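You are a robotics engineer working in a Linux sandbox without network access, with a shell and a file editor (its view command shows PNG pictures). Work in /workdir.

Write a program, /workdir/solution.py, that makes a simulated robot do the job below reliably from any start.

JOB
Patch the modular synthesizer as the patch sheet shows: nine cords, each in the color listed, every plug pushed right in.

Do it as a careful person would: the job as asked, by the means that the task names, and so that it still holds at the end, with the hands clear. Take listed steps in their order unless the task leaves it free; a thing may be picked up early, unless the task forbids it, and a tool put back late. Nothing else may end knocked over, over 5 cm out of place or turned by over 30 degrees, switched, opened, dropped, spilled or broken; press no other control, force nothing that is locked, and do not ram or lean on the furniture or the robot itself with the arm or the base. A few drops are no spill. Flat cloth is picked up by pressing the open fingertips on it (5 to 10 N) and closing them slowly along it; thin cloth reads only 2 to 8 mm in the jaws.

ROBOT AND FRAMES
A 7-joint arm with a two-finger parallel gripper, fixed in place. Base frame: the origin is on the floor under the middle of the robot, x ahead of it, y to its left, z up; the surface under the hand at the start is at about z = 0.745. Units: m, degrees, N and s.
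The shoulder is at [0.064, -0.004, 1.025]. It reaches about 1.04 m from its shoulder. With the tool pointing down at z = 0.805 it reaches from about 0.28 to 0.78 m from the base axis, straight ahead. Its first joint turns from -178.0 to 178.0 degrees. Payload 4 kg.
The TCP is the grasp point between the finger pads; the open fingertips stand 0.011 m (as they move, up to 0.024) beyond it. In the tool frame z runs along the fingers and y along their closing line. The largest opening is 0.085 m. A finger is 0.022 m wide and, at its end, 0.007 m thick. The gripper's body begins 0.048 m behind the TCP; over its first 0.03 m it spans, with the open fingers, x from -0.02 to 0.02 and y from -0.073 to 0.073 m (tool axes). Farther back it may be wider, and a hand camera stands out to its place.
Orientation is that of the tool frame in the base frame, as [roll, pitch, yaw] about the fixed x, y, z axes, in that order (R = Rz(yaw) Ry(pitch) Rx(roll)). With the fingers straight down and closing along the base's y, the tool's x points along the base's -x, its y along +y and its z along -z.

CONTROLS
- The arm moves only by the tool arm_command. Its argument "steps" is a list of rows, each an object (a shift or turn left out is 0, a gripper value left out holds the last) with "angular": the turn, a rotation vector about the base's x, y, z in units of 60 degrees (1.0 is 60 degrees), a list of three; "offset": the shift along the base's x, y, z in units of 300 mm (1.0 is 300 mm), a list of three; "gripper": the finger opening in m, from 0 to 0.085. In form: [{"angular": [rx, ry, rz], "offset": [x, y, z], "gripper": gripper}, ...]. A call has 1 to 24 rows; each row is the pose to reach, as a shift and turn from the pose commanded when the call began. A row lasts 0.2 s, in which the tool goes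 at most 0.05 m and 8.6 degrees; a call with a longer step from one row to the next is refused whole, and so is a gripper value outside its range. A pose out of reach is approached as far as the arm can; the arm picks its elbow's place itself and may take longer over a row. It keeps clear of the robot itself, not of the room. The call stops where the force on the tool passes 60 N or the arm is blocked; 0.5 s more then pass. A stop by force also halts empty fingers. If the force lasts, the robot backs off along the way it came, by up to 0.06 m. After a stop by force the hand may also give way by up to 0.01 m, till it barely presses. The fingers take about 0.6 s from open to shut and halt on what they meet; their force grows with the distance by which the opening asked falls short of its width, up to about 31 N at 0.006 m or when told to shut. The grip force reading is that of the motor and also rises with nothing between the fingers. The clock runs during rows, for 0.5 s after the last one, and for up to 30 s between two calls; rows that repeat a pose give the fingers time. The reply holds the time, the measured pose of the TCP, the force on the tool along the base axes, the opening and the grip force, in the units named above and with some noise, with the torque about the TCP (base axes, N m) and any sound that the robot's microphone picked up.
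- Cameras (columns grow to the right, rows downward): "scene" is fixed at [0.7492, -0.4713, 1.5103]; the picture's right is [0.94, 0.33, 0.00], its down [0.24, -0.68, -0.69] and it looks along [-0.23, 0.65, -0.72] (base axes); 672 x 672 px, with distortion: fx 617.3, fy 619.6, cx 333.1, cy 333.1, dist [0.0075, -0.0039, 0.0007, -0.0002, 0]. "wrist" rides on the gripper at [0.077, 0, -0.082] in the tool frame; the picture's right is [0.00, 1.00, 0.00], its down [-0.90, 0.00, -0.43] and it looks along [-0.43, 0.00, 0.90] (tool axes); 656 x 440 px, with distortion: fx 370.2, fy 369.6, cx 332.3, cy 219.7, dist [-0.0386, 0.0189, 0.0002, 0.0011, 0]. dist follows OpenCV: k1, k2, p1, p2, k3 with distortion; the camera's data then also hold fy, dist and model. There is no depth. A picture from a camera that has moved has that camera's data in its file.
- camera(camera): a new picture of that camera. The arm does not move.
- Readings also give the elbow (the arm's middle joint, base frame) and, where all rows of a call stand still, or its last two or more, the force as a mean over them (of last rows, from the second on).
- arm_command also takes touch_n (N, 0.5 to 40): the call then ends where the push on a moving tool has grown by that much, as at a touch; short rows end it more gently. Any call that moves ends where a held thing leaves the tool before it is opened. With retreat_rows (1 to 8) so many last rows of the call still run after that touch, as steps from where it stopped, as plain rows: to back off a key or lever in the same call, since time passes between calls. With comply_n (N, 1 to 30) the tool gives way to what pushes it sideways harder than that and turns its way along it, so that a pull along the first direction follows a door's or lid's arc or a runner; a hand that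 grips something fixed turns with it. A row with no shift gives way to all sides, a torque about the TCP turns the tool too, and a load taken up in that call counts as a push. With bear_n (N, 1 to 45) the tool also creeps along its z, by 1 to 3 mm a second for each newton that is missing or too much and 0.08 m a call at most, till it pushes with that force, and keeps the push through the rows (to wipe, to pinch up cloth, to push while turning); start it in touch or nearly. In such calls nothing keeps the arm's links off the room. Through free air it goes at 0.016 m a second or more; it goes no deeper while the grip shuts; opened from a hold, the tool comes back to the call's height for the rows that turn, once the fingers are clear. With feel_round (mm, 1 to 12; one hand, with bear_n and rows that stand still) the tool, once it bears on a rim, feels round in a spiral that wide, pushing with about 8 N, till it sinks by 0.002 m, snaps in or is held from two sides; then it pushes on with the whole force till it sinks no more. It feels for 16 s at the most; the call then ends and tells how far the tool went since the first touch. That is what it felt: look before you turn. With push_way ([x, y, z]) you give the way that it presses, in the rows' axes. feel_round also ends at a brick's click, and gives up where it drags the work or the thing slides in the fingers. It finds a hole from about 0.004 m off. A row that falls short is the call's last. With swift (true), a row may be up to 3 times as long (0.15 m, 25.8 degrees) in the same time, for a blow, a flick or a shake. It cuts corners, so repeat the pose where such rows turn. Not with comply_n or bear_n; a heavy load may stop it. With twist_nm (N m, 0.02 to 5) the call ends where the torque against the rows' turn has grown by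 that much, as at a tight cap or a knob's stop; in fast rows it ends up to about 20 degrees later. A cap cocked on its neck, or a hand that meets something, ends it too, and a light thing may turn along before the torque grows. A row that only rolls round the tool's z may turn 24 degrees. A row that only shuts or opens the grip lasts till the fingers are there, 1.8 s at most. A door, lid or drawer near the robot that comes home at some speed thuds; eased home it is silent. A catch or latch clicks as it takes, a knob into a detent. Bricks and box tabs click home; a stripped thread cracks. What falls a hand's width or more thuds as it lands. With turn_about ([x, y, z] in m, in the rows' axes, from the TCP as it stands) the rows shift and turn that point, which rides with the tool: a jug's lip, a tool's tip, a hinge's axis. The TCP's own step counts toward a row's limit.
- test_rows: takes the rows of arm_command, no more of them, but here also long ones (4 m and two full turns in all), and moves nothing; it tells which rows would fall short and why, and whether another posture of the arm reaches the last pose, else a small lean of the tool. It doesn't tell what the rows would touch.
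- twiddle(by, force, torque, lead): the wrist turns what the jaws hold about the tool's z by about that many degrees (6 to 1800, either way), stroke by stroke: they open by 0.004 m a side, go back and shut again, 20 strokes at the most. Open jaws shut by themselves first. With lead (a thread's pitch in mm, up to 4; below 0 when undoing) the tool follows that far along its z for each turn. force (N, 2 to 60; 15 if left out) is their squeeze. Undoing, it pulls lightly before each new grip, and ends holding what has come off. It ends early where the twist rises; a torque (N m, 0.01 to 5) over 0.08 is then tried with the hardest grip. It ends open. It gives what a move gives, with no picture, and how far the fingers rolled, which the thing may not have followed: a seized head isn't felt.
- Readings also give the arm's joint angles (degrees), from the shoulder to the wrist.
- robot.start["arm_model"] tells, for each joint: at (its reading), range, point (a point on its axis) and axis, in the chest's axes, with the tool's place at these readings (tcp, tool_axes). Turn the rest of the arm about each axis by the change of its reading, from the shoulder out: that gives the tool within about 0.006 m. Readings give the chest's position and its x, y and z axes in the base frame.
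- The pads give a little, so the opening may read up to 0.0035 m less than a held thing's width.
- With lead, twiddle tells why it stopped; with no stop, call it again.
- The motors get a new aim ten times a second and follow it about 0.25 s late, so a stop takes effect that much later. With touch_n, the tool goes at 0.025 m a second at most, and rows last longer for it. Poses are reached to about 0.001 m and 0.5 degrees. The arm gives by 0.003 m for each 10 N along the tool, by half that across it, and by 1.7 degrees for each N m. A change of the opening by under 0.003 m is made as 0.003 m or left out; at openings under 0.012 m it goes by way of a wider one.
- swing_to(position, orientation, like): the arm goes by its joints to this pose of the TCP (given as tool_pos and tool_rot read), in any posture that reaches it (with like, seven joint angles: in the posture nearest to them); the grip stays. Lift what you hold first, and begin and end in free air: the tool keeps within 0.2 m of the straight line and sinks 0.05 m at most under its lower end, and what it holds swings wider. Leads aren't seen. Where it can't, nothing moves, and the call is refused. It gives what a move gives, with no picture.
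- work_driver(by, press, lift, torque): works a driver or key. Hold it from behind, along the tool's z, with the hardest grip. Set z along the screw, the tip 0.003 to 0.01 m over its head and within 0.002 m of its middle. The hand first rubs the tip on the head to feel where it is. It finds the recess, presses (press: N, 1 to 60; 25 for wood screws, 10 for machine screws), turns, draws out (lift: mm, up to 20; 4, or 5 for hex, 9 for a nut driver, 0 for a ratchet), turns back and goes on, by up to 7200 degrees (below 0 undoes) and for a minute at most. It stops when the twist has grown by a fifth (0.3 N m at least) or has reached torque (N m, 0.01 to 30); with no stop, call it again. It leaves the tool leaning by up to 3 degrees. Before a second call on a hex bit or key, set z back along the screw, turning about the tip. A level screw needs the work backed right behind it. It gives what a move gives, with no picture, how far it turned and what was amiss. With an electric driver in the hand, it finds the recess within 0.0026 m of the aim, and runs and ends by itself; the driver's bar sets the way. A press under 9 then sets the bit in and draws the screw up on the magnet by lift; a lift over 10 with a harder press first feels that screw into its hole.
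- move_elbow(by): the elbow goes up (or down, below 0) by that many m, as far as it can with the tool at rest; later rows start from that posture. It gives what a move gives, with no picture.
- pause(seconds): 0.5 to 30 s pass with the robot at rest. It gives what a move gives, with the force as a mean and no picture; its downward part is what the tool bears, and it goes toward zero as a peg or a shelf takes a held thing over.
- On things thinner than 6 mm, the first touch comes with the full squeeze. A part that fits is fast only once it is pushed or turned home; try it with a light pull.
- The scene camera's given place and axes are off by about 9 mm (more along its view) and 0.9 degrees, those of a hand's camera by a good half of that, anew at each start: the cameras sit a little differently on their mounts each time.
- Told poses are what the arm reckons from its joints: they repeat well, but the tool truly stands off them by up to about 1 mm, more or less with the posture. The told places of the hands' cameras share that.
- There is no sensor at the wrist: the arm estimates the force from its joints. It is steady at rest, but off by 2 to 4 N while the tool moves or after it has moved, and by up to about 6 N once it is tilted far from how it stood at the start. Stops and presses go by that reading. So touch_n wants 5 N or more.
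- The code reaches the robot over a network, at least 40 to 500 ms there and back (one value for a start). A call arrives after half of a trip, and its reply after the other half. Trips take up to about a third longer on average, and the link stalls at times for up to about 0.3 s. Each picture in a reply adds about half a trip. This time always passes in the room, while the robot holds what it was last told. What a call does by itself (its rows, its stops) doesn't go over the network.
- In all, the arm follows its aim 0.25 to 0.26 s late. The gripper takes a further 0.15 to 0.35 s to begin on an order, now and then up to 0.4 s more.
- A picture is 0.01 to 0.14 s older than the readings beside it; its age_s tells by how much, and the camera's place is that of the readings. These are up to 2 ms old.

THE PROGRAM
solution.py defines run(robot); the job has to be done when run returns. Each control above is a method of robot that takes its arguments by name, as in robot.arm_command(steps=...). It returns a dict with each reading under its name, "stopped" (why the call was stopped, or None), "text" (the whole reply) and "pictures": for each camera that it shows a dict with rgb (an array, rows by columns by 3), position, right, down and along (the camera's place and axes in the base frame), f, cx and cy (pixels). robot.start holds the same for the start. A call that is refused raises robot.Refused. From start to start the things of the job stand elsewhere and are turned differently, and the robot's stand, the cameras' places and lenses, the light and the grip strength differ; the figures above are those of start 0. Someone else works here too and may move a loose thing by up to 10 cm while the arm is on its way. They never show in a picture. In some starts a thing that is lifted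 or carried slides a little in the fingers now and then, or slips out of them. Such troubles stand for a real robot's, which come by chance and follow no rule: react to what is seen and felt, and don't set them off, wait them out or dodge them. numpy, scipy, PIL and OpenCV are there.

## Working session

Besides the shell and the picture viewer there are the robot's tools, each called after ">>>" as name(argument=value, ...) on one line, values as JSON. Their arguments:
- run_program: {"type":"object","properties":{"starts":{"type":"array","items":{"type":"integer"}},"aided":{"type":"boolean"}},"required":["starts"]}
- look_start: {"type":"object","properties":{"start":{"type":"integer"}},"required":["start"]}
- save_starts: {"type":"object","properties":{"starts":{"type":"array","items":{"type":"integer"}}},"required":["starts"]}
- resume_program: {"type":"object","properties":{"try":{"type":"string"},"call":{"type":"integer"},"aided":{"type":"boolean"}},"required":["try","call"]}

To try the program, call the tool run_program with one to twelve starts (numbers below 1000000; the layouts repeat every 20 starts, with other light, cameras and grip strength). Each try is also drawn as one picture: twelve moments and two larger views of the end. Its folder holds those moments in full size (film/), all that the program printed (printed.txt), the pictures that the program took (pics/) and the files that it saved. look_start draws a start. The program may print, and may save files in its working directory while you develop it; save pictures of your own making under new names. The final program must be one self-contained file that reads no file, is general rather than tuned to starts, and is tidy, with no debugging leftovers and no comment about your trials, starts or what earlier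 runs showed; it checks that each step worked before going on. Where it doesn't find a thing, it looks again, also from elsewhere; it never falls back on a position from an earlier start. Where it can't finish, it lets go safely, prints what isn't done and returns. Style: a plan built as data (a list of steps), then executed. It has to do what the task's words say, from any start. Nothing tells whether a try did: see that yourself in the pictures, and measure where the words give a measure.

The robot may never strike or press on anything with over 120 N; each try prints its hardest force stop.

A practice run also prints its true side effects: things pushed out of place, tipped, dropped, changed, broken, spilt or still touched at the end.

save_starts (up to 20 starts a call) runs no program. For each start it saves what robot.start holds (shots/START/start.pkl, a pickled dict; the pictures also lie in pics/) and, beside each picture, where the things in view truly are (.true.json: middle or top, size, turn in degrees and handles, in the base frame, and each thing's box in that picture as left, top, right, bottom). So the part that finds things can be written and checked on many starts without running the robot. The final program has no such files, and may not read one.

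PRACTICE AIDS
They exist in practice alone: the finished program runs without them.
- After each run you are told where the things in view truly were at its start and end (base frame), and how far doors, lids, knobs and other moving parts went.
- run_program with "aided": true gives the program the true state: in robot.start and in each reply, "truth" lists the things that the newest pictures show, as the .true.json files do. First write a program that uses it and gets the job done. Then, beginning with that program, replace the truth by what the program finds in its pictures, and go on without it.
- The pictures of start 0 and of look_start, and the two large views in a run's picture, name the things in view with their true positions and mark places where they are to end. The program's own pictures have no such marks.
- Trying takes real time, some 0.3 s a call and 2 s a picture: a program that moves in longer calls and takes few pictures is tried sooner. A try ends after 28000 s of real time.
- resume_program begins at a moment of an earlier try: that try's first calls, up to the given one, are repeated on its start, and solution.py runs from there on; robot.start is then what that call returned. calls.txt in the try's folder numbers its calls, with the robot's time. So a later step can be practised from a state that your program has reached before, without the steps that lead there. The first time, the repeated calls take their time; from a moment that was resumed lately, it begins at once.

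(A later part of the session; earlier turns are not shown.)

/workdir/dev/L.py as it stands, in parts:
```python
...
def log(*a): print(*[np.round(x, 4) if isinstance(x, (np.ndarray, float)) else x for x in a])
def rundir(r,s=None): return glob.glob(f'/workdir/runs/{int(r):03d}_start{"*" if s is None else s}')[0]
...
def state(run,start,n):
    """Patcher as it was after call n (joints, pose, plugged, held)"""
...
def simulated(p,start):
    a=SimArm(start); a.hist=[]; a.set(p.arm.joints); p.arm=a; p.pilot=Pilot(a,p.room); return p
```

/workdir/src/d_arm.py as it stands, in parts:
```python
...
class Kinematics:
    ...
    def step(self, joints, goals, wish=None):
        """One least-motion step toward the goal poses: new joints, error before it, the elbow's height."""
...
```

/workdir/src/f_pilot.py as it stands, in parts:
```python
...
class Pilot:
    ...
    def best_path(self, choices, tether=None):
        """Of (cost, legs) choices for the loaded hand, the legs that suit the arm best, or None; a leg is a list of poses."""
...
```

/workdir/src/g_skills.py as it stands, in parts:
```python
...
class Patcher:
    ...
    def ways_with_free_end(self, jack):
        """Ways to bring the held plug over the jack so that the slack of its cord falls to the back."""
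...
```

```bash
cd /workdir; sed -n 360,660p src/g_skills.py; cat dev/L.py dev/ed.py dev/t39.py dev/t31.py
```

```text
        self.pilot.approach(shifted(home, -0.04 * home[:3, 2] + 0.01 * UP))
        place = apply(self.panel_in(arm.look()), JACKS[jack])
        arm.move(placing(held, place - UP * PIN, -UP, heading), step=0.01, rest=1)
        arm.grip(0.0)
        rest, low = arm.force[2], arm.pose[2, 3]
        for _ in range(25):
            self.step_down(held, place, holding(held, -UP, heading), 0.45, -1)
            if arm.gap < 0.007 or arm.pose[2, 3] - low > PIN + 0.003 or rest - arm.force[2] > 30:
                break
            if rest - arm.force[2] > 8:
                self.wiggle()
        log("UNPLUG", jack, arm.gap, arm.pose[2, 3] - low); arm.look(True)  #DBG
        if arm.gap < 0.007 or arm.pose[2, 3] - low < PIN:
            self.release()
            arm.snapped = False
            self.press_home(jack, place, heading)
            self.back_off()
            raise Trouble("the plug does not come out")
        del room.plugged[jack]
        self.held, self.trail = held, []
        self.carry([shifted(arm.pose, UP * 0.04)], 0.012)

    # ---- the first end of a cord

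    def landings(self, jack, cord):
        """Places beside a jack for the cord's free end, the clearest first."""
        room, table_map = self.room, self.map
        taken = table_map.taken.copy()
        table_map.draw(taken, cord.path, 0, 12)
        for plug in (cord.plug, cord.other or cord.plug):
            table_map.draw(taken, plug.at(np.array([-0.034, 0])), 0, 14)
        room_left = cv2.distanceTransform(1 - taken, cv2.DIST_L2, 3) / 1000
        x, y, _ = JACKS[jack]
        landings = []
        for side, (front, cost) in itertools.product((-1, 1), ((-0.16, 0), (-0.18, 0.7), (-0.14, 1.0), (-0.12, 1.0))):
            spot = room.spot(x + side * np.sqrt(LAID_REACH ** 2 - (front - y) ** 2), front)
            outward = level(spot - room.jack(jack))
            if front > -0.13 and abs(room.local(spot)[0]) < CASE_HIGH[0] + 0.09:
                continue
            bed = spot + np.outer(np.linspace(-0.04, 0.03, 8), outward)
            crowding = np.mean(np.maximum(1 - sample(room_left, table_map.cells(bed)) / 0.03, 0))
            far = max(norm((spot - self.arm.kinematics.shoulder)[:2]) - 0.6, 0)
            tried = sum(norm(place - spot) < 0.05 for place in self.failed)
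            landings.append(Landing(spot, outward, cost + 6 * crowding + 25 * far + 3 * tried))
        return sorted(landings, key=lambda landing: landing.cost)

    def cord_cost(self, cord):
        """How much may go wrong in lifting this cord off the table."""
        crossings = sum(norm(cord.path[:, None] - other.path).min() < 0.004 for other in self.cords
                        if other.plug.colour == cord.plug.colour and other.plug is not cord.plug and other.plug is not cord.other)
        tried = sum(norm(place - cord.plug.middle) < 0.015 for place in self.failed)
        return 6 * min(cord.covered, 2) + 2 * crossings + 5 * (cord.other is None) + 7 * tried

    def choose_cord(self, colour, jack):
        choices = []
        for cord in self.cords:
            grasp = self.best_grasp(cord.plug, self.map, self.loose) if cord.plug.colour == colour else None
            if grasp:
                x, y, _ = self.room.local(cord.path.mean(0))
                cost = grasp.cost + self.cord_cost(cord) + self.landings(jack, cord)[0].cost + 8 * min(abs(x), 0.4) + 4 * max(y + 0.2, 0)
                choices.append((cost, cord, grasp))
        log("  choices", [round(float(c[0]), 1) for c in choices])  #DBG
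        return min(choices, key=lambda choice: choice[0], default=(0, None, None))[1:]

    def first_end(self, colour, jack):
        """Take a cord of this colour off the table and plug it into the jack."""
        cord, grasp = self.find_dropped_cord(colour)
        self.survey(everywhere=self.dropped is not None)
        self.dropped = None
        if cord is None:
            cord, grasp = self.choose_cord(colour, jack)
        if cord is None:
            self.survey(everywhere=True)
            cord, grasp = self.choose_cord(colour, jack)
        if cord is None:
            self.dropped = self.room.spot(0, -0.05)
            raise Trouble(f"no {colour} cord can be taken")
        self.cord = cord
        if not (self.take(cord.plug, grasp).fits_jack and self.lay_cord(jack)):
            self.bring_nearer()
            raise Trouble("the cord had to be laid nearer first")
        self.insert(jack)

    def find_dropped_cord(self, colour):
        """A cord that was lost over the synthesizer, and how to grip it."""
        if self.dropped is None or self.room.local(self.dropped)[1] < -0.2:
            return None, None
        x, y, _ = self.room.local(self.dropped)
        plugs = self.search(colour, self.room.spot(x, min(y, -0.08)), 0.36, lambda points: norm(points - self.dropped) < 0.45)
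        choices = [(Cord(plug, None, plug.at(np.array([-0.04, 0]))), self.best_grasp(plug, None, [])) for plug in plugs if not self.lay_there(plug)]
        return min((choice for choice in choices if choice[1]), key=lambda choice: choice[1].cost, default=(None, None))

    def lay_cord(self, jack):
        """Lift the held cord, lay its free end out on the table and bring the held plug over the jack; tells whether the arm can."""
        for landing in self.landings(jack, self.cord):
            legs = self.pilot.best_path(self.ways_with_cord(jack, landing))
            if legs:
                break
        else:
            return False
        log("  landing", self.room.local(landing.spot), landing.cost)  #DBG
        self.landing = landing
        self.loose = [plug for plug in self.loose if norm(self.cord.path[[0, -1]] - plug.at(-BARREL - RELIEF)).min() > 0.012]
        self.carry(legs[0], 0.022, rest=6)
        self.arm.look(); self.arm.scene()  #DBG
        self.carry(legs[1], 0.014)
        self.arm.scene()  #DBG
        self.carry(legs[2], 0.018)
        self.arm.scene()  #DBG
        return True

    def ways_with_cord(self, jack, landing):
        """Ways to lift the whole cord, trail its free end to the landing and bring the held plug over the jack."""
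        room, held, start = self.room, self.held, self.arm.aim
        hook, outward = held.at(-0.085), landing.outward
        here, touchdown = apply(start, hook), landing.spot + 0.05 * outward
        headings = self.headings(held, jack)
        choices = []
        for dip, skew, pull, long_way in itertools.product((65, 40), (0, 0.5), (0, 0.08, 0.16), (False, True)):
            turn = holding(held, -level(outward + skew * room.back), leaning(room.back, 90 - dip))
            x, y, _ = room.local(here - pull * self.pilot.outward(here))
            top = pose(room.spot(x, max(y, -0.2), CARRY_HEIGHT), turn, hook)
            lift = [*turning(start, top, long_way), pose(room.spot(x, np.clip(y, -0.2, -0.15), CARRY_HEIGHT), turn, hook),
                    pose(touchdown + UP * CARRY_HEIGHT, turn, hook)]
            lay = [pose(touchdown + UP * height - outward * back, turn, hook) for height, back in ((0.31, 0.005), (0.27, 0.075), (0.215, 0.135))]
            for cost, heading in headings:
                arrive = [placing(held, room.jack(jack) + UP * height - heading * short, -UP, heading) for height, short in ((0.06, 0.025), (0.03, 0))]
                home = [placing(held, room.jack(jack) - UP * PIN, -UP, heading)]
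                choices.append((cost + (65 - dip) / 40 + skew + 12 * pull + 0.5 * long_way, [lift, lay, arrive, home]))
        return choices

    def bring_nearer(self):
        """Draw the held plug and its cord to where the arm works more easily."""
        room = self.room
        plug = self.held.moved(self.arm.aim)
        x, y, _ = room.local(plug.at(PIN))
        inward = -np.sign(x) if abs(x) > 0.1 else np.sign(plug.axis @ room.right)
        self.put_down([(room.spot(x + inward * pull, front), inward * room.right) for pull in (0.2, 0.15, 0.1) for front in (-0.16, -0.2)])

    # ---- the second end

    def find_free_end(self, jack):
        """The plug at the other end of the cord that is in this jack, or None."""
        room = self.room
        root = room.jack(jack) + UP * (BARREL + RELIEF)
        near = self.landing.spot - 0.03 * self.landing.outward if self.dropped is None else self.dropped
        self.dropped = None
        for (x, y, _), distance in ((room.local(near), 0.28), (JACKS[jack] - [0, 0.07, 0], 0.38)):
            plugs = self.search(room.plugged[jack], room.spot(x, min(y, -0.04)), distance, lambda points: norm(points - root) < CORD_LENGTH + 0.01)
            plugs = [plug for plug in plugs if not self.lay_there(plug)]
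            if plugs:
                return min(plugs, key=lambda plug: norm(plug.middle - near) + 100 * plug.misfit)
        return None

    def second_end(self, first, jack):
        """Plug the free end of the cord that is in the jack `first` into the other jack."""
        room = self.room
        root = room.jack(first) + UP * (BARREL + RELIEF)

        def tether(path):
            return norm(path[:, :3, :3] @ self.held.at(-BARREL - RELIEF) + path[:, :3, 3] - root).max() < CORD_LENGTH - 0.035

        plug = self.find_free_end(first)
        grasp = plug and sum(norm(place - plug.middle) < 0.02 for place in self.failed) < 3 and self.best_grasp(plug, None, [])
        if not grasp:
            self.failed.append(self.landing.spot)
            self.unplug(first)
            if not self.lay_cord(first):
                raise Trouble("the arm cannot lay the cord anew")
            self.insert(first)
            raise Trouble("the cord had to be laid anew")
        grasp = self.take(plug, grasp)
        legs = self.pilot.best_path(self.ways_with_free_end(jack), tether) if grasp.fits_jack else None
        if legs is None:
            spot, outward = self.landing.spot, self.landing.outward
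            self.put_down([(spot - outward * short, about(UP, turn) @ outward) for short in (0, 0.03) for turn in (0, 25, -25)], tether)
            raise Trouble("the free end had to be laid out anew")
        self.carry(legs[0], 0.02)
        self.arm.look(); self.arm.scene()  #DBG
        self.carry(legs[1], 0.014)
        self.arm.scene()  #DBG
        self.insert(jack)

    def ways_with_free_end(self, jack):
        """Ways to bring the held plug over the jack so that the slack of its cord falls to the back."""
        room, held, start = self.room, self.held, self.arm.aim
        place, choices = room.jack(jack), []
        for (cost, heading), tilt, height, long_way in itertools.product(self.headings(held, jack), (50, 30), (0.15, 0.11), (False, True)):
            def tilted(tip, degrees):
                return placing(held, tip, leaning(-heading, degrees), heading)

            lifted, over = self.pilot.raised(start, 0.15), tilted(place + UP * height, tilt)
            lower = [tilted(place + UP * 0.065 + heading * 0.015, tilt * 0.8), tilted(place + UP * 0.03, 0)]
            choices.append((cost + (50 - tilt) / 20 + 15 * (0.15 - height) + 3 * long_way,
                            [[lifted, *turning(lifted, over, long_way)], lower, [tilted(place - UP * PIN, 0)]]))
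        return choices

    # ---- the steps of the plan

    def plug_in(self, colour, jack, other):
        """Put one end of the cord that joins two jacks into the first of them."""
        if jack not in self.room.plugged:
            if other in self.room.plugged:
                self.second_end(other, jack)
            else:
                self.first_end(colour, jack)

    def check_plugs(self):
        """Look whether each plug still stands in its jack."""
        room = self.room
        views = [self.pilot.look_at(room.spot(x, -0.02, CASE_HEIGHT), 0.3, lean=35) for x in (-0.14, 0, 0.14)]
        views = [view for view in views if view]
        gone = []
        for jack, colour in room.plugged.items():
            barrel = room.jack(jack) + np.outer(np.linspace(0.002, 0.022, 9), UP)
            sights = [colour_depth(view, colour, barrel) for view in views]
            shares = [np.mean(depth > 0) for depth, shown in sights if shown.all()]
            log("CHECK", jack, np.round(shares, 2))  #DBG
            if shares and max(shares) < 0.4:
                gone.append(jack)
        for jack in gone:
            del room.plugged[jack]
            self.dropped = room.jack(jack)
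        if gone:
            raise Trouble("no plug is seen in " + ", ".join(gone))

    def stand_clear(self):
        self.arm.move(self.pilot.raised(self.arm.aim, 0.28), grip=OPENING)

    def recover(self):
        """Take what the hand holds back the way it came and let go of it; then see whether the panel has been moved."""
        arm = self.arm
        if self.held is not None and arm.gap > 0.002 and self.trail:
            arm.move(*self.trail[::-1], step=0.018)
            self.dropped = apply(arm.pose, PINCH)
        self.held, self.trail = None, []
        arm.grip(OPENING)
        if self.pilot:
            arm.move(shifted(arm.aim, -0.04 * arm.aim[:3, 2]), self.pilot.raised(shifted(arm.aim, -0.04 * arm.aim[:3, 2]), 0.12))
            view = self.pilot.look_at(self.room.spot(0, -0.07), 0.38)
            if view:
                self.follow_panel([view])


# ---------------------------------------------------------------- the plan

@dataclass
class Step:
    text: str
    skill: object
    arguments: tuple = ()
    attempts: int = 1


def make_plan():
    plan = [Step("find the synthesizer", Patcher.find_synthesizer, attempts=3)]
    for line, backward in WORK_ORDER:
        colour, *jacks = PATCH_SHEET[line]
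        for jack, other in (jacks, jacks[::-1])[::-1 if backward else 1]:
            plan.append(Step(f"put a {colour} plug into {jack}", Patcher.plug_in, (colour, jack, other), attempts=7))
    return plan + [Step("check the plugs", Patcher.check_plugs)]


def execute(step, patcher, faults):
    """Carry out a step, with a recovery after each attempt that fails; tells whether it worked."""
    for attempt in range(step.attempts):
        log("STEP", step.text, attempt)  #DBG
        try:
            step.skill(patcher, *step.arguments)
            return True
        except faults as fault:
            print(f"{step.text}: {fault}")
            log("TROUBLE", fault); patcher.arm.scene()  #DBG
        try:
            patcher.recover()
        except faults as fault:
            print(f"recovery: {fault}")
            log("TROUBLE recovery", fault)  #DBG
    return False


def run(robot):
    patcher, faults = Patcher(robot), (Trouble, robot.Refused, np.linalg.LinAlgError)
    first, *work = make_plan()
    undone = [first] + work
    if execute(first, patcher, faults):
        for _ in range(2):
            undone = [step for step in work if not execute(step, patcher, faults)]
            if not undone:
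                break
        patcher.stand_clear()
    print("not done: " + "; ".join(step.text for step in undone) if undone else "all nine cords are patched")
import sys,glob,pickle,json,os,time
import numpy as np, cv2
src=''.join(open(f).read() for f in sorted(glob.glob('/workdir/src/*.py')))
exec(compile(src,'all','exec'),globals())
np.set_printoptions(precision=4,suppress=True,linewidth=200)
def log(*a): print(*[np.round(x, 4) if isinstance(x, (np.ndarray, float)) else x for x in a])
def rundir(r,s=None): return glob.glob(f'/workdir/runs/{int(r):03d}_start{"*" if s is None else s}')[0]
def load(d,n,corr=None):
    m=pickle.load(open(f'{d}/d/{n:04d}.pkl','rb')); pic=dict(m['pic']); pic['rgb']=cv2.imread(f'{d}/d/{n:04d}.png')[:,:,::-1].copy()
    v=View(pic,m['gap']); v.meta=m; v.n=n
    v.tm=m['mount'] if 'mount' in m else inverse(m['tool'])@v.told
    return v.mount_on_hand(v.tm,m['corr'] if corr is None else corr)
def views(d,corr=None): return [load(d,int(os.path.basename(f)[:4]),corr) for f in sorted(glob.glob(f'{d}/d/*.pkl'))]
def tile(ims,cols,sc=1,out='/workdir/v/a.png'):
    ims=[cv2.resize(im,None,fx=sc,fy=sc,interpolation=cv2.INTER_AREA if sc<1 else cv2.INTER_CUBIC) if sc!=1 else im for im in ims]
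    H=max(i.shape[0] for i in ims); W=max(i.shape[1] for i in ims)
    ims=[cv2.copyMakeBorder(i,0,H-i.shape[0],0,W-i.shape[1],0) for i in ims]
    while len(ims)%cols: ims.append(ims[0]*0)
    cv2.imwrite(out,np.vstack([np.hstack(ims[i:i+cols]) for i in range(0,len(ims),cols)]))
def bgr(v,g=0.8): return (255*(v.rgb[:,:,::-1]/255.)**g).astype('uint8').copy()
def ip(p,k=1): return tuple(int(round(float(x))) for x in np.clip((np.asarray(p)+0.5)*k-0.5,-5000,5000))
def draw_plug(im,v,p,k=1,col=(0,255,0),txt=True):
    a,b=v.project(p.at(np.array([-BARREL,PIN])))
    for q in v.project(outline(p.front,p.axis,v.place)): cv2.circle(im,ip(q,k),1 if k>1 else 0,col,-1)
    cv2.line(im,ip(a,k),ip(b,k),col,1); cv2.circle(im,ip(b,k),2,col,-1)
    if txt: cv2.putText(im,'%.2f'%(p.misfit*1e3),ip(b+[3,0],k),0,.35,(255,255,255),1)
def truth(s):
    out=[]
    for f in glob.glob(f'/workdir/shots/{s%20}/pics/*.true.json'):
        out+=json.load(open(f))["things"]
    return out
def zoom(v,centre,half,k,plugs=(),colour=None,g=0.8):
    x,y=np.round(v.project(centre)).astype(int); hx,hy=half if isinstance(half,tuple) else (half,half); x=int(np.clip(x,hx,v.rgb.shape[1]-hx)); y=int(np.clip(y,hy,v.rgb.shape[0]-hy))
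    im=cv2.resize(bgr(v,g)[y-hy:y+hy,x-hx:x+hx],None,fx=k,fy=k,interpolation=cv2.INTER_CUBIC); o=np.array([x-hx,y-hy])
    if colour:
        f=cv2.resize(v.field(colour)[y-hy:y+hy,x-hx:x+hx],None,fx=k,fy=k,interpolation=cv2.INTER_LINEAR)
        cs,_=cv2.findContours((f>0).astype('uint8'),cv2.RETR_LIST,cv2.CHAIN_APPROX_NONE); cv2.drawContours(im,cs,-1,(255,255,0),1)
    for p in plugs:
        for q in v.project(outline(p.front,p.axis,v.place)): cv2.circle(im,ip(q-o,k),2,(0,255,0),-1)
        cv2.circle(im,ip(v.project(p.at(PIN))-o,k),3,(0,255,255),1)
    cv2.putText(im,str(getattr(v,'n','')),(3,14),0,.5,(255,255,255),1)
    zoom.o=o
    return im
def show_map(M,cords=(),crop=None):
    im=np.where(M.seen[...,None],90,30)*np.ones(3); im=im.astype('uint8')
    for c,col in zip(COLOURS,((0,220,220),(255,120,30),(40,40,255))): im[M.depth[c]>0]=col
    for k in cords:
        M.draw(im,k.path,(255,255,255) if k.other is not None else (255,0,255),1); M.draw(im,k.plug.at(np.array([-BARREL,PIN])),(0,255,0),1)
    im=im[::-1].copy()
    for k in cords:
        x,y=M.cells(k.plug.at(PIN)); cv2.putText(im,'%d'%k.covered,(int(x),im.shape[0]-int(y)),0,.4,(255,255,255),1)
    return im

import re
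class FakeArm:
    def __init__(s,start): s.kinematics=Kinematics(pickle.load(open(f'/workdir/shots/{start%20}/start.pkl','rb')))
def state(run,start,n):
    """Patcher as it was after call n (joints, pose, plugged, held)"""
    d=rundir(run,start); text=open(d+'/log.txt').read(); i=re.search(rf'^    #{n} ',text,re.M).end(); j=text.index('\n',i); before=text[:j]
    nums=lambda s: np.array([float(x) for x in s.split()])
    p=Patcher.__new__(Patcher); p.arm=FakeArm(start); p.failed=[]; p.loose=[]; p.dropped=None
    p.room=Room(panel_pose(nums(re.findall(r'calibrated \[([^\]]*)\]',before)[-1])))
    col={j:c for c,*js in PATCH_SHEET for j in js}
    for k,jack in re.findall(r'^(RESULT|UNPLUG) (\w+: \w+)',before,re.M):
        if k=='RESULT': p.room.plugged[jack]=col[jack]
        else: p.room.plugged.pop(jack,None)
    p.arm.joints=np.radians(nums(re.findall(r'F \[[^\]]*\] [\d.]+ \[([^\]]*)\]',before)[-1]))
    pl,tu,_,_=p.arm.kinematics.forward(p.arm.joints[None]); p.arm.aim=p.arm.pose=pose(pl[0],tu[0])
    h=re.findall(r'held \[([^\]]*)\] \[([^\]]*)\]',before)
    if h: p.held=Plug('red',nums(h[-1][0])*[1,0,1],unit(nums(h[-1][1])*[1,0,1]))
    p.pilot=Pilot(p.arm,p.room); p.d=d
    return p
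class SimArm(FakeArm):
    gap=0.016
    def set(s,q): s.joints=q; s.aim=s.pose=s.kinematics.poses(q[None])[0]
    def follow(s,rows,grip=None,**k):
        (q,),(m,),_,_=s.kinematics.track(s.joints,[rows]); s.hist.append('r%d'%len(rows) if m>-1 else 'FAIL')
        if m>-1: s.set(q); s.aim=s.pose=rows[-1]
        return m>-1
    def move(s,*poses,**k): return s.follow(path_through([s.aim,*poses]))
    def swing(s,goal,q): s.hist.append('S' if norm(goal[:3,3]-s.aim[:3,3])>0.35 or np.abs(q-s.joints)[:6].max()>0.72 else 's'); s.set(q); return True
    def look(s): s.hist.append('L'); return True
    def reaches(s,r): return True
def simulated(p,start):
    a=SimArm(start); a.hist=[]; a.set(p.arm.joints); p.arm=a; p.pilot=Pilot(a,p.room); return p
import glob
def where(a):
    fs=[f for f in sorted(glob.glob('/workdir/src/*.py')) if a in open(f).read()]
    assert len(fs)==1,(a,fs); s=open(fs[0]).read(); assert s.count(a)==1,(a,s.count(a)); return fs[0],s
def sub(a,b):
    f,s=where(a); open(f,'w').write(s.replace(a,b))
def cut(a,z,b):
    """replace from marker a up to (not including) marker z; z=None: to the end of the file"""
    f,s=where(a); i=s.index(a); j=len(s) if z is None else s.index(z,i+1); open(f,'w').write(s[:i]+b+s[j:])
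from L import *
import sys
for s in map(int,sys.argv[1:]):
    d=rundir(15,s); text=open(d+'/log.txt').read(); out=[]
    for m in re.finditer(r'^  search (\[[\d, ]*\])(.*)',text,re.M):
        ns=eval(m[1]); before=text[:m.start()]; step=re.findall(r'^STEP put a (\w+) plug into (\w+: \w+) (\d)',before,re.M)[-1]
        if int(step[2])>1: continue
        room=state(15,s,ns[0]-1).room; vs=[load(d,n) for n in ns]; row=[]
        for f,a,e in re.findall(r'\[([^\]]*)\]\[([^\]]*)\]([\d.]+)',m[2]):
            p=fit_plug(vs,Plug(step[0],apply(room.panel,np.array(f.split(),float)/1e3),unit(room.panel[:3,:3]@np.array(a.split(),float))))
            t=time.time(); h=leads_onto_panel(vs,p,room); row.append('(%d,%d,%d) %s %s'%(*np.round(room.local(p.front)*1e3),'YES' if h else 'no',leads_onto_panel.info[:3]))
        print(s,ns[0],step[0][0],step[1],'|',' | '.join(row),flush=True)
print(time.time()-t)
from L import *
d=rundir(15,4); text=open(d+'/log.txt').read(); i=text.index('TROUBLE no blue'); ns=eval(re.findall(r'survey (\[[\d, ]*\])',text[:i])[-1])
p=state(15,4,ns[-1]-1); vs=[load(d,n) for n in ns]; room=p.room
M=TableMap(room,vs); pl=plugs_on_table(room,vs); cords=M.cords(pl)
tile([bgr(vs[0]),bgr(vs[-1]),show_map(M,cords)[:440,:656]],3,0.8)
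print(room.local(np.zeros(3)), room.local(p.arm.kinematics.shoulder))
for c in cords:
    if c.plug.colour!='blue': continue
    print(room.local(c.plug.middle),c.plug.axis@room.panel[:3,:3])
    gs=possible_grasps(c.plug,room); tools=np.array([g.pose_for(c.plug,room) for g in gs]); q,m=p.arm.kinematics.postures(tools)
    cl=[room.hand_clearance([t,shifted(t,g.out*.035)],touching=True).min() for g,t in zip(gs,tools)]
    for g,mm,k,qq in list(zip(gs,m,cl,q))[:14]: print('  ',g.slant,g.camera,g.out.round(1),round(mm,1),round(k*1e3,1),np.degrees(qq).round())
```

View /workdir/start0/pics/000_scene.png

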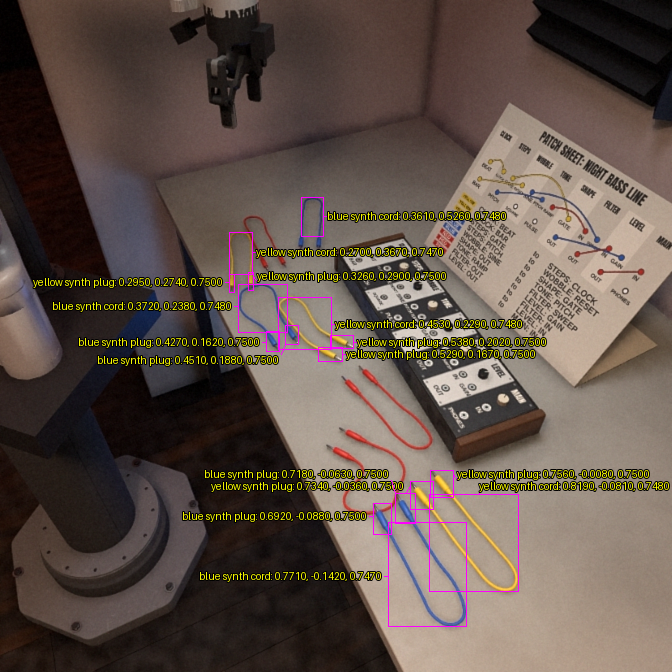

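```bash
cd /workdir; cat dev/rep.sh dev/ctx.sh dev/m.py dev/t33.py; for s in 0 2 4 5 7 12 3 14; do echo "== $s"; grep -c . runs/015_start$s/log.txt; grep TROUBLE runs/015_start$s/log.txt | sort | uniq -c; done
```

```text
#!/bin/bash
# rep.sh run [pattern]
for d in /workdir/runs/$(printf %03d $1)_start*; do echo "== ${d##*_}"; grep -E "${2:-^(TROUBLE|RESULT|SEAT)}" $d/log.txt | tr -s ' ' | cut -c1-${W:-150}; tail -n 3 $d/printed.txt | grep -v "^done" | cut -c1-200; done
#!/bin/bash
# ctx.sh run start "trouble text" [nth] : the log of that attempt without the motion lines
f=/workdir/runs/$(printf %03d $1)_start$2/log.txt
awk -v pat="$3" -v nth="${4:-1}" '/^STEP/{buf=""} {buf=buf $0 "\n"} /^TROUBLE/ && $0 ~ pat {n++; if(n==nth){printf "%s", buf; exit}}' $f | tr -s ' ' | grep -vE "${SKIP:-^ (#|push|panel moved)}" | cut -c1-${W:-220}
import sys,cv2,numpy as np,glob,os
# m.py run start cols scale n1 n2 ...
d=glob.glob(f'/workdir/runs/{int(sys.argv[1]):03d}_start{sys.argv[2]}')[0]; cols,sc=int(sys.argv[3]),float(sys.argv[4]); ims=[]
crop=[int(k) for k in os.environ.get('CROP','0,0,672,672').split(',')]
wc=[int(k) for k in os.environ.get('WCROP','0,0,656,440').split(',')]; W,H=wc[2]-wc[0],wc[3]-wc[1]
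names=sys.argv[5:] or [os.path.basename(f)[:4] for f in sorted(glob.glob(d+'/d/*.png'))]
if len(names)==1 and '-' in names[0]:
    a,b=map(int,names[0].split('-')); names=[os.path.basename(f)[:4] for f in sorted(glob.glob(d+'/d/*.png')) if a<=int(os.path.basename(f)[:4])<=b]
for n in names:
    f=glob.glob(f'{d}/d/{int(n):04d}*.png')[0]; im=cv2.imread(f)
    if f.endswith('s.png'):
        im=im[crop[1]:crop[3],crop[0]:crop[2]]; k=min(W/im.shape[1],H/im.shape[0]); im=cv2.resize(im,None,fx=k,fy=k,interpolation=cv2.INTER_CUBIC)
        im=cv2.copyMakeBorder(im,0,H-im.shape[0],0,W-im.shape[1],0)
    else: im=im[wc[1]:wc[3],wc[0]:wc[2]]
    im=(255*(im/255.)**0.8).astype('uint8')
    im=cv2.resize(im,None,fx=sc,fy=sc,interpolation=cv2.INTER_AREA if sc<1 else cv2.INTER_CUBIC); cv2.putText(im,str(int(n)),(5,18),0,.6,(0,255,0),2); ims.append(im)
while len(ims)%cols: ims.append(ims[0]*0)
cv2.imwrite('/workdir/v/a.png',np.vstack([np.hstack(ims[i:i+cols]) for i in range(0,len(ims),cols)]))
from L import *
for s,ns in ((4,(1,6,8,10,12)),(7,None)):
    d=rundir(15,s)
    if ns is None: ns=sorted(int(os.path.basename(f)[:4]) for f in glob.glob(d+'/d/*.pkl'))[:5]
    vs=[load(d,n,np.zeros(6)) for n in ns]; tm=vs[-1].tm
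    panel,share=find_panel(vs[1]); print(s,ns,panel_numbers(panel),share)
    for v in vs[1:]:
        p,sh=fit_panel([v],panel,(0.012,0.006,0.003)); print('   ',v.n,panel_numbers(p),sh)
    p,c,f=calibrate(vs,panel,tm); print(panel_numbers(p),c,f,[round(fit_panel([v],p,(0.0015,))[1],2) for v in vs[1:]])
    for v in vs[1:]:
        p2,sh=fit_panel([v],p,(0.006,0.003,0.0015)); print('   ',v.n,(panel_numbers(p2)-panel_numbers(p))*1e3,sh)
== 0
2625
      1 TROUBLE no plug is seen in WOBBLE: SINE
      7 TROUBLE the arm finds no way to its goal
      2 TROUBLE the cord had to be laid anew
      1 TROUBLE the cord had to be laid nearer first
      8 TROUBLE the fingers did not get the plug
      8 TROUBLE the free end had to be laid out anew
== 2
2235
      1 TROUBLE the cord had to be laid nearer first
      1 TROUBLE the free end had to be laid out anew
     13 TROUBLE the plug is not to be made out where it was
== 4
2943
     28 TROUBLE no blue cord can be taken
      1 TROUBLE the cord had to be laid anew
      1 TROUBLE the cord had to be laid nearer first
      1 TROUBLE the pictures of the panel and the fingers do not agree
      1 TROUBLE the pin does not find the jack
      1 TROUBLE the plug cannot be gripped
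== 5
2236
      1 TROUBLE the cord had to be laid anew
      1 TROUBLE the fingers did not get the plug
      4 TROUBLE the free end had to be laid out anew
      4 TROUBLE the plug is not to be made out where it was
== 7
3705
      1 TROUBLE the cord had to be laid anew
      4 TROUBLE the cord had to be laid nearer first
      5 TROUBLE the fingers did not get the plug
      1 TROUBLE the free end had to be laid out anew
     27 TROUBLE the panel is not where it was
     10 TROUBLE the plug is not to be made out where it was
      1 TROUBLE there is no place to put the plug down
== 12
2389
      8 TROUBLE the arm finds no way to its goal
      2 TROUBLE the cord had to be laid nearer first
     11 TROUBLE the free end had to be laid out anew
      2 TROUBLE the plug is not to be made out where it was
== 3
1801
      1 TROUBLE the arm finds no way to its goal
== 14
1999
      1 TROUBLE the arm could not carry the plug all the way
      1 TROUBLE the arm finds no way to its goal
      1 TROUBLE the free end had to be laid out anew
      1 TROUBLE the pin does not find the jack
      1 TROUBLE the plug is not to be made out where it was
```

```bash
cd /workdir; for s in 0 2 5 7 12 14; do echo "== $s"; grep -E "^(STEP|TROUBLE|RESULT|UNPLUG|  take|  paths|  landing)" runs/015_start$s/log.txt | tr -s ' ' | awk '/^STEP/{buf=""} {buf=buf " | " $0} /^TROUBLE.*free end/{n++; if(n<=4) print buf}' | cut -c1-420; done
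```

```text
== 0
 | STEP put a red plug into FILTER: OUT 0 |  take [ 76. -88. -38.] [ 0.08 -0.51 -0.86] misfit 0.37 near 0.62 70 -1 [-0.59 -0.61 0.53] 10.7401 |  paths 36 ok 24 best margin 41.2781 | TROUBLE the free end had to be laid out anew
 | STEP put a yellow plug into WOBBLE: RESET 0 |  take [ -49. -115. -41.] [ 0.37 -0.65 -0.66] misfit 0.21 near 0.18 68 1 [-0.21 -0.62 0.76] 0.0 |  paths 24 ok 0 best margin -1.0 |  paths 36 ok 18 best margin 65.9702 | TROUBLE the free end had to be laid out anew
 | STEP put a yellow plug into WOBBLE: RESET 1 |  take [ -19. -146. -44.] [ 0.49 -0.76 -0.43] misfit 0.22 near 0.15 68 1 [-0.12 -0.41 0.9 ] 0.0 |  paths 24 ok 0 best margin -1.0 |  paths 36 ok 18 best margin 66.0499 | TROUBLE the free end had to be laid out anew
 | STEP put a yellow plug into WOBBLE: RESET 2 |  take [ -16. -148. -44.] [ 0.51 -0.76 -0.41] misfit 0.20 near 0.14 68 1 [-0.1 -0.39 0.91] 0.0 |  paths 24 ok 0 best margin -1.0 |  paths 36 ok 18 best margin 65.7147 | TROUBLE the free end had to be laid out anew
== 2
 | STEP put a red plug into LEVEL: OUT 0 |  take [ 55. -87. -38.] [ 0.2 -0.47 -0.86] misfit 0.38 near 0.53 70 -1 [-0.67 -0.59 0.45] 12.0083 |  paths 36 ok 30 best margin 23.4409 | TROUBLE the free end had to be laid out anew
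== 5
 | STEP put a yellow plug into WOBBLE: RESET 4 |  take [-356. -106. -46.] [-0.92 -0.39 -0.06] misfit 0.43 near 0.60 68 1 [-0. 0. 1.] 13.1 |  paths 24 ok 0 best margin -1.0 |  paths 36 ok 18 best margin 55.3586 | TROUBLE the free end had to be laid out anew
 | STEP put a yellow plug into WOBBLE: RESET 5 |  take [-359. -165. -46.] [-0.83 -0.53 -0.17] misfit 0.58 near 0.87 68 1 [-0.1 0.02 0.99] 12.8 |  paths 24 ok 0 best margin -1.0 |  paths 36 ok 18 best margin 58.3251 | TROUBLE the free end had to be laid out anew
 | STEP put a yellow plug into WOBBLE: RESET 6 |  take [-358. -165. -46.] [-0.84 -0.52 -0.17] misfit 0.62 near 0.81 68 1 [-0.11 0.02 0.99] 12.9 |  paths 24 ok 0 best margin -1.0 |  paths 36 ok 18 best margin 60.2766 | TROUBLE the free end had to be laid out anew
 | STEP put a blue plug into TONE: PITCH 0 |  take [ 70. -127. -46.] [ 0.93 -0.38 -0. ] misfit 0.25 near 0.31 110 1 [ 0. -0. 1.] 9.0 |  paths 36 ok 18 best margin 66.8577 | TROUBLE the free end had to be laid out anew
== 7
 | STEP put a red plug into FILTER: OUT 2 |  take [ -18. -131. -46.] [ 0.51 -0.86 -0. ] misfit 0.31 near 0.22 90 1 [-0. -0. 1.] 8.0 |  paths 36 ok 18 best margin 61.8555 | TROUBLE the free end had to be laid out anew
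== 12
 | STEP put a yellow plug into WOBBLE: RESET 0 |  take [-332. -85. -46.] [-0.52 -0.85 -0.12] misfit 0.24 near 0.27 68 1 [-0.12 -0.03 0.99] 0.0 |  paths 24 ok 0 best margin -1.0 |  paths 36 ok 18 best margin 43.212 | TROUBLE the free end had to be laid out anew
 | STEP put a yellow plug into WOBBLE: RESET 1 |  take [-321. -96. -46.] [-0.36 -0.93 -0.1 ] misfit 0.25 near 0.25 68 1 [-0.09 -0.04 1. ] 0.0 |  paths 24 ok 0 best margin -1.0 |  paths 36 ok 18 best margin 38.057 | TROUBLE the free end had to be laid out anew
 | STEP put a yellow plug into WOBBLE: RESET 2 |  take [-330. -108. -46.] [-0.4 -0.92 -0. ] misfit 0.26 near 0.28 68 1 [-0. -0. 1.] 0.0 |  paths 24 ok 0 best margin -1.0 |  paths 36 ok 18 best margin 33.9929 | TROUBLE the free end had to be laid out anew
 | STEP put a yellow plug into WOBBLE: RESET 3 |  take [-353. -134. -46.] [-0.53 -0.85 -0. ] misfit 0.28 near 0.41 68 1 [-0. -0. 1.] 0.0 |  paths 24 ok 0 best margin -1.0 |  paths 36 ok 18 best margin 42.9489 | TROUBLE the free end had to be laid out anew
== 14
 | STEP put a blue plug into FILTER: SWEEP 0 |  take [ 125. -122. -46.] [ 0.94 -0.32 -0.14] misfit 0.19 near 0.20 110 1 [ 0.06 -0.12 0.99] 9.4086 |  paths 36 ok 18 best margin 61.7196 | TROUBLE the free end had to be laid out anew
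```

```bash
cd /workdir/dev; cat > t40.py <<'EOF'
from L import *
import sys
for s in (0,5,12):
    d=rundir(15,s); text=open(d+'/log.txt').read()
    for m in list(re.finditer(r'^  paths 24 ok 0',text,re.M))[:3]:
        before=text[:m.start()]; n=int(re.findall(r'^    #(\d+) ',before,re.M)[-1]); step=re.findall(r'^STEP put a (\w+) plug into (\w+: \w+) (\d)',before,re.M)[-1]
        p=simulated(state(15,s,n),s); print(s,n,step,np.degrees(p.arm.joints).round())
        r=p.pilot.best_path(p.ways_with_free_end(step[1])); print('   ->',r is not None)
EOF
python3 t40.py; python3 t31.py | head -3
```

```text
0 853 ('yellow', 'WOBBLE: RESET', '0') [ 24.  39.  18. 102. -46.  40.  95.]
  paths 24 ok 8 best margin 38.0397
  path 0 3.1475 38.0397 42.6278
   -> True
0 878 ('yellow', 'WOBBLE: RESET', '1') [ 34.  43.  28.  93. -29.  49.  80.]
  paths 24 ok 8 best margin 37.7744
  path 0 3.4694 37.7703 48.3933
   -> True
0 903 ('yellow', 'WOBBLE: RESET', '2') [ 34.  43.  27.  92. -26.  50.  78.]
  paths 24 ok 8 best margin 37.8813
  path 0 2.9526 37.8811 40.8949
   -> True
5 1048 ('yellow', 'WOBBLE: RESET', '4') [ 42.  60. -38.  67.  16.  61. -94.]
  paths 24 ok 11 best margin 36.1068
  path 0 3.1219 31.9175 44.9288
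   -> True
5 1075 ('yellow', 'WOBBLE: RESET', '5') [  44.   56.  -44.   78.   27.   59. -100.]
  paths 24 ok 4 best margin 11.3283
  path 16 4.1679 11.3283 30.7327
   -> True
5 1102 ('yellow', 'WOBBLE: RESET', '6') [ 45.  54. -39.  79.  22.  57. -97.]
  paths 24 ok 8 best margin 36.6806
  path 8 3.5107 36.6733 34.1484
   -> True
12 770 ('yellow', 'WOBBLE: RESET', '0') [ 40.  62. -41.  64.  25.  74. -63.]
  paths 24 ok 12 best margin 24.6178
  path 4 3.3897 19.5549 30.6943
   -> True
12 795 ('yellow', 'WOBBLE: RESET', '1') [ 40.  64. -45.  62.  29.  79. -55.]
  paths 24 ok 12 best margin 24.2774
  path 0 3.4752 19.2951 48.6385
   -> True
12 820 ('yellow', 'WOBBLE: RESET', '2') [ 39.  67. -47.  58.  26.  83. -56.]
  paths 24 ok 10 best margin 22.3101
  path 0 3.636 18.7734 52.7161
   -> True
[-0.1768 -0.738  -0.7948] [-0.1432 -0.6928  0.23  ]
[-0.2995  0.0297 -0.0463] [0.9908 0.135  0.0002]
   68 1 [-0.  0.  1.] -32.1 9.3 [ 60. 105.   9.   2.  15. 117.  88.]
```

```bash
cd /workdir; grep -h -B4 "fingers did not get" runs/015_start*/log.txt | grep rows | tr -s ' ' | sed 's/.*F \[[^]]*\] //' | cut -d' ' -f1 | tr '\n' ' '; echo; grep -h "^  held" runs/015_start*/log.txt | awk '{print $(NF-1)}' | sort | uniq -c | tr '\n' ';'; echo; grep -h "^  relief" runs/0*/log.txt | awk '{print $2}' | sort | uniq -c | tr '\n' ';' ; echo; tail -n 2 runs/015_start3/log.txt | cut -c1-150; grep -c look runs/015_start3/log.txt; grep -c scene runs/015_start3/log.txt; grep -h "panel moved" runs/015_start{3,14,7}/log.txt | awk '{print $NF}' | sort -n | awk '{a[NR]=$1} END{print a[1],a[int(NR*.1)],a[int(NR*.25)],a[int(NR*.5)],a[int(NR*.9)]}'; grep -h calibrated runs/015*/log.txt
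```

```text
0.0164 0.0168 0.0164 0.0168 0.0172 0.0164 0.0168 0.0172 0.0164 0.0168 0.0168 0.0164 0.0168 0.0172 0.0164 0.0168 0.0172 0.0164 0.0172 0.0175 0.0164 0.0168 0.0168 0.0164 0.0 0.016 0.016 0.0033 0.0159 0.0159 0.0163 0.0163 0.0159 0.0163 0.0163 0.0163 0.003 0.0155 0.0155 0.0163 0.0163 0.0159 
    116 0.0092;     50 0.0093;     22 0.0094;      5 0.0096;
      1 0.002;      3 0.0052;      4 0.0056;      6 0.0059;      1 0.006;      1 0.0061;      7 0.0063;      7 0.0064;      5 0.0067;      1 0.0068;
CHECK MAIN: IN [1. 1.]
    #1201 rows4 t=1657.9 w=2579 [0.0425, -0.5269, 1.0354] [-0.   0.6  0. ] F [-1.8, 1.0, 3.0] 0.0159 [-150   30  -40  110  -63   43  119]
280
69
0.0 0.3106 0.5747 0.9704 0.9934
calibrated [ 0.668   0.2492  0.7955 -0.8505] [ 0.0014 -0.0023  0.0068  0.0003 -0.0047  0.0033] 0.8056 0.9834
calibrated [ 0.5871  0.321   0.7949 -0.8065] [-0.0065 -0.0022 -0.0056 -0.0014  0.0031 -0.0108] 0.6757 0.9756
calibrated [ 0.5096  0.3846  0.7953 -0.7702] [ 0.0033 -0.0002 -0.0081 -0.0001 -0.0048  0.004 ] 0.8158 0.9932
calibrated [ 0.6071  0.264   0.7952 -0.6673] [-0.0003 -0.0005  0.0032  0.0029  0.0092 -0.0093] 0.8158 0.9937
calibrated [ 0.2753 -0.5627  0.7959 -2.3591] [ 0.0004 -0.0035  0.0018 -0.0033 -0.0052 -0.0075] 0.8571 0.9705
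calibrated [ 0.6869  0.3494  0.7603 -0.87  ] [-0.0046 -0.0135  0.0252 -0.0096  0.0116  0.0073] 0.2368 0.4329
calibrated [ 0.6759  0.3451  0.7948 -0.8636] [-0.0034  0.0003 -0.0105 -0.0027 -0.0002  0.0014] 0.9688 0.985
calibrated [ 0.5826  0.3914  0.7952 -0.7857] [ 0.0001 -0.0004  0.0009 -0.0053 -0.0099 -0.0084] 0.7222 0.9771
calibrated [ 0.5892  0.3767  0.7943 -0.8071] [ 0.0004 -0.0045 -0.012  -0.0071 -0.0013  0.0081] 0.7778 0.7826
```

```bash
cd /workdir; for s in 0 5 7; do echo "== $s"; grep -h -B7 "TROUBLE the fingers did not get" runs/015_start$s/log.txt | grep -E "take|rows[345] " | tr -s ' ' | cut -c1-130 | head -12; done
```

```text
== 0
 take [ 262. -175. -46.] [-0.97 0.24 -0.09] misfit 0.21 near 0.08 76 1 [ 0. -0. 1.] 18.0
 #1137 rows5 t=1667.6 w=2175 [0.7198, -0.0788, 0.7778] [2.7 0.5 7. ] F [-1.1, 1.8, 8.3] 0.0164 [-14 69 -12 40 4 77 -55]
 take [ 262. -175. -46.] [-0.97 0.25 -0. ] misfit 0.32 near 0.16 76 1 [ 0. -0. 1.] 18.2
 #1160 rows4 t=1703.9 w=2202 [0.7187, -0.083, 0.7747] [ 1. -2.7 3.8] F [0.2, 1.1, 5.5] 0.0168 [-18 74 -27 31 15 84 -57]
 take [ 262. -176. -46.] [-0.97 0.22 -0.09] misfit 0.22 near 0.09 76 1 [-0. 0. 1.] 17.7
 #1186 rows5 t=1745.6 w=2234 [0.7179, -0.0802, 0.7755] [ 1.5 -1.2 4.6] F [0.3, -0.2, 6.6] 0.0168 [-12 68 -7 40 0 76 -52]
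 take [ 261. -177. -46.] [-0.97 0.22 -0.07] misfit 0.22 near 0.13 76 1 [-0. 0. 1.] 17.7
 #1209 rows5 t=1781.7 w=2262 [0.7167, -0.0808, 0.7757] [ 0.9 -1.4 4.9] F [-0.7, 2.5, 5.7] 0.0168 [-15 70 -13 38 4 78 -53]
 take [ 261. -177. -46.] [-0.97 0.21 -0.07] misfit 0.22 near 0.13 76 1 [ 0. -0. 1.] 18.1
 #1232 rows5 t=1818.2 w=2291 [0.7165, -0.0808, 0.7756] [ 0.6 -1.2 4.6] F [-0.2, 1.7, 7.2] 0.0168 [-18 72 -28 37 19 80 -59]
 take [ 261. -177. -46.] [-0.98 0.2 -0.07] misfit 0.20 near 0.12 76 1 [-0. 0. 1.] 18.6
 #1257 rows5 t=1859.7 w=2320 [0.7168, -0.0804, 0.7757] [ 1. -0.6 5. ] F [1.0, 1.2, 8.1] 0.0168 [ -2 70 30 39 -36 83 -37]
== 5
 take [-328. -147. -43.] [-0.44 -0.75 -0.5 ] misfit 0.59 near 0.44 68 1 [-0.49 -0.12 0.87] 0.0
 #160 rows4 t=298.1 w=352 [0.2557, 0.5224, 0.7808] [-0.3 0.3 -0. ] F [-0.9, -0.5, -2.6] 0.016 [ 56 52 -30 86 42 50 -90]
== 7
 take [ 61. -131. -46.] [-0.95 0.29 -0.07] misfit 0.43 near 0.38 68 1 [-0. 0. 1.] 0.0
 #1847 rows5 t=2651.2 w=3716 [0.5449, 0.2246, 0.7711] [-0.3 0.1 0.2] F [1.6, -1.4, 4.2] 0.0159 [ 15 51 0 84 -23 51 -62]
 take [118. -87. -46.] [-0.43 0.9 -0.1 ] misfit 0.64 near 0.49 60 1 [0.03 0.09 1. ] 14.5
 #1874 rows4 t=2692.6 w=3762 [0.5993, 0.211, 0.7737] [ 0.3 -0. 2.6] F [-0.6, 2.2, 8.1] 0.0163 [ 11 48 2 95 -45 32 -83]
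 take [ 67. -141. -46.] [-0.99 0.14 -0.1 ] misfit 0.54 near 0.31 60 1 [-0.03 0.04 1. ] 2.1
 #2285 rows4 t=3482.2 w=4571 [0.5466, 0.2137, 0.7739] [ 0.6 -0. 3.1] F [-2.0, -1.4, 7.8] 0.0163 [ 19 55 15 79 -39 65 -41]
 take [ 74. -169. -46.] [-0.97 0.19 -0.11] misfit 0.62 near 0.65 68 1 [-0. 0. 1.] 0.0
 #2446 rows5 t=3770.9 w=4928 [0.5275, 0.1906, 0.7714] [-0.8 0.5 0.2] F [0.1, 1.3, 1.4] 0.0163 [ 19 49 10 90 -28 51 -50]
 take [ 144. -139. -46.] [-0.07 1. -0. ] misfit 0.57 near 0.86 60 1 [0. 0. 1.] 11.7
 #2523 rows4 t=3915.0 w=5098 [0.5714, 0.1607, 0.774] [0.1 1.3 3.1] F [-1.6, -0.4, 8.5] 0.0163 [-13 47 -28 113 -50 0 -86]
```

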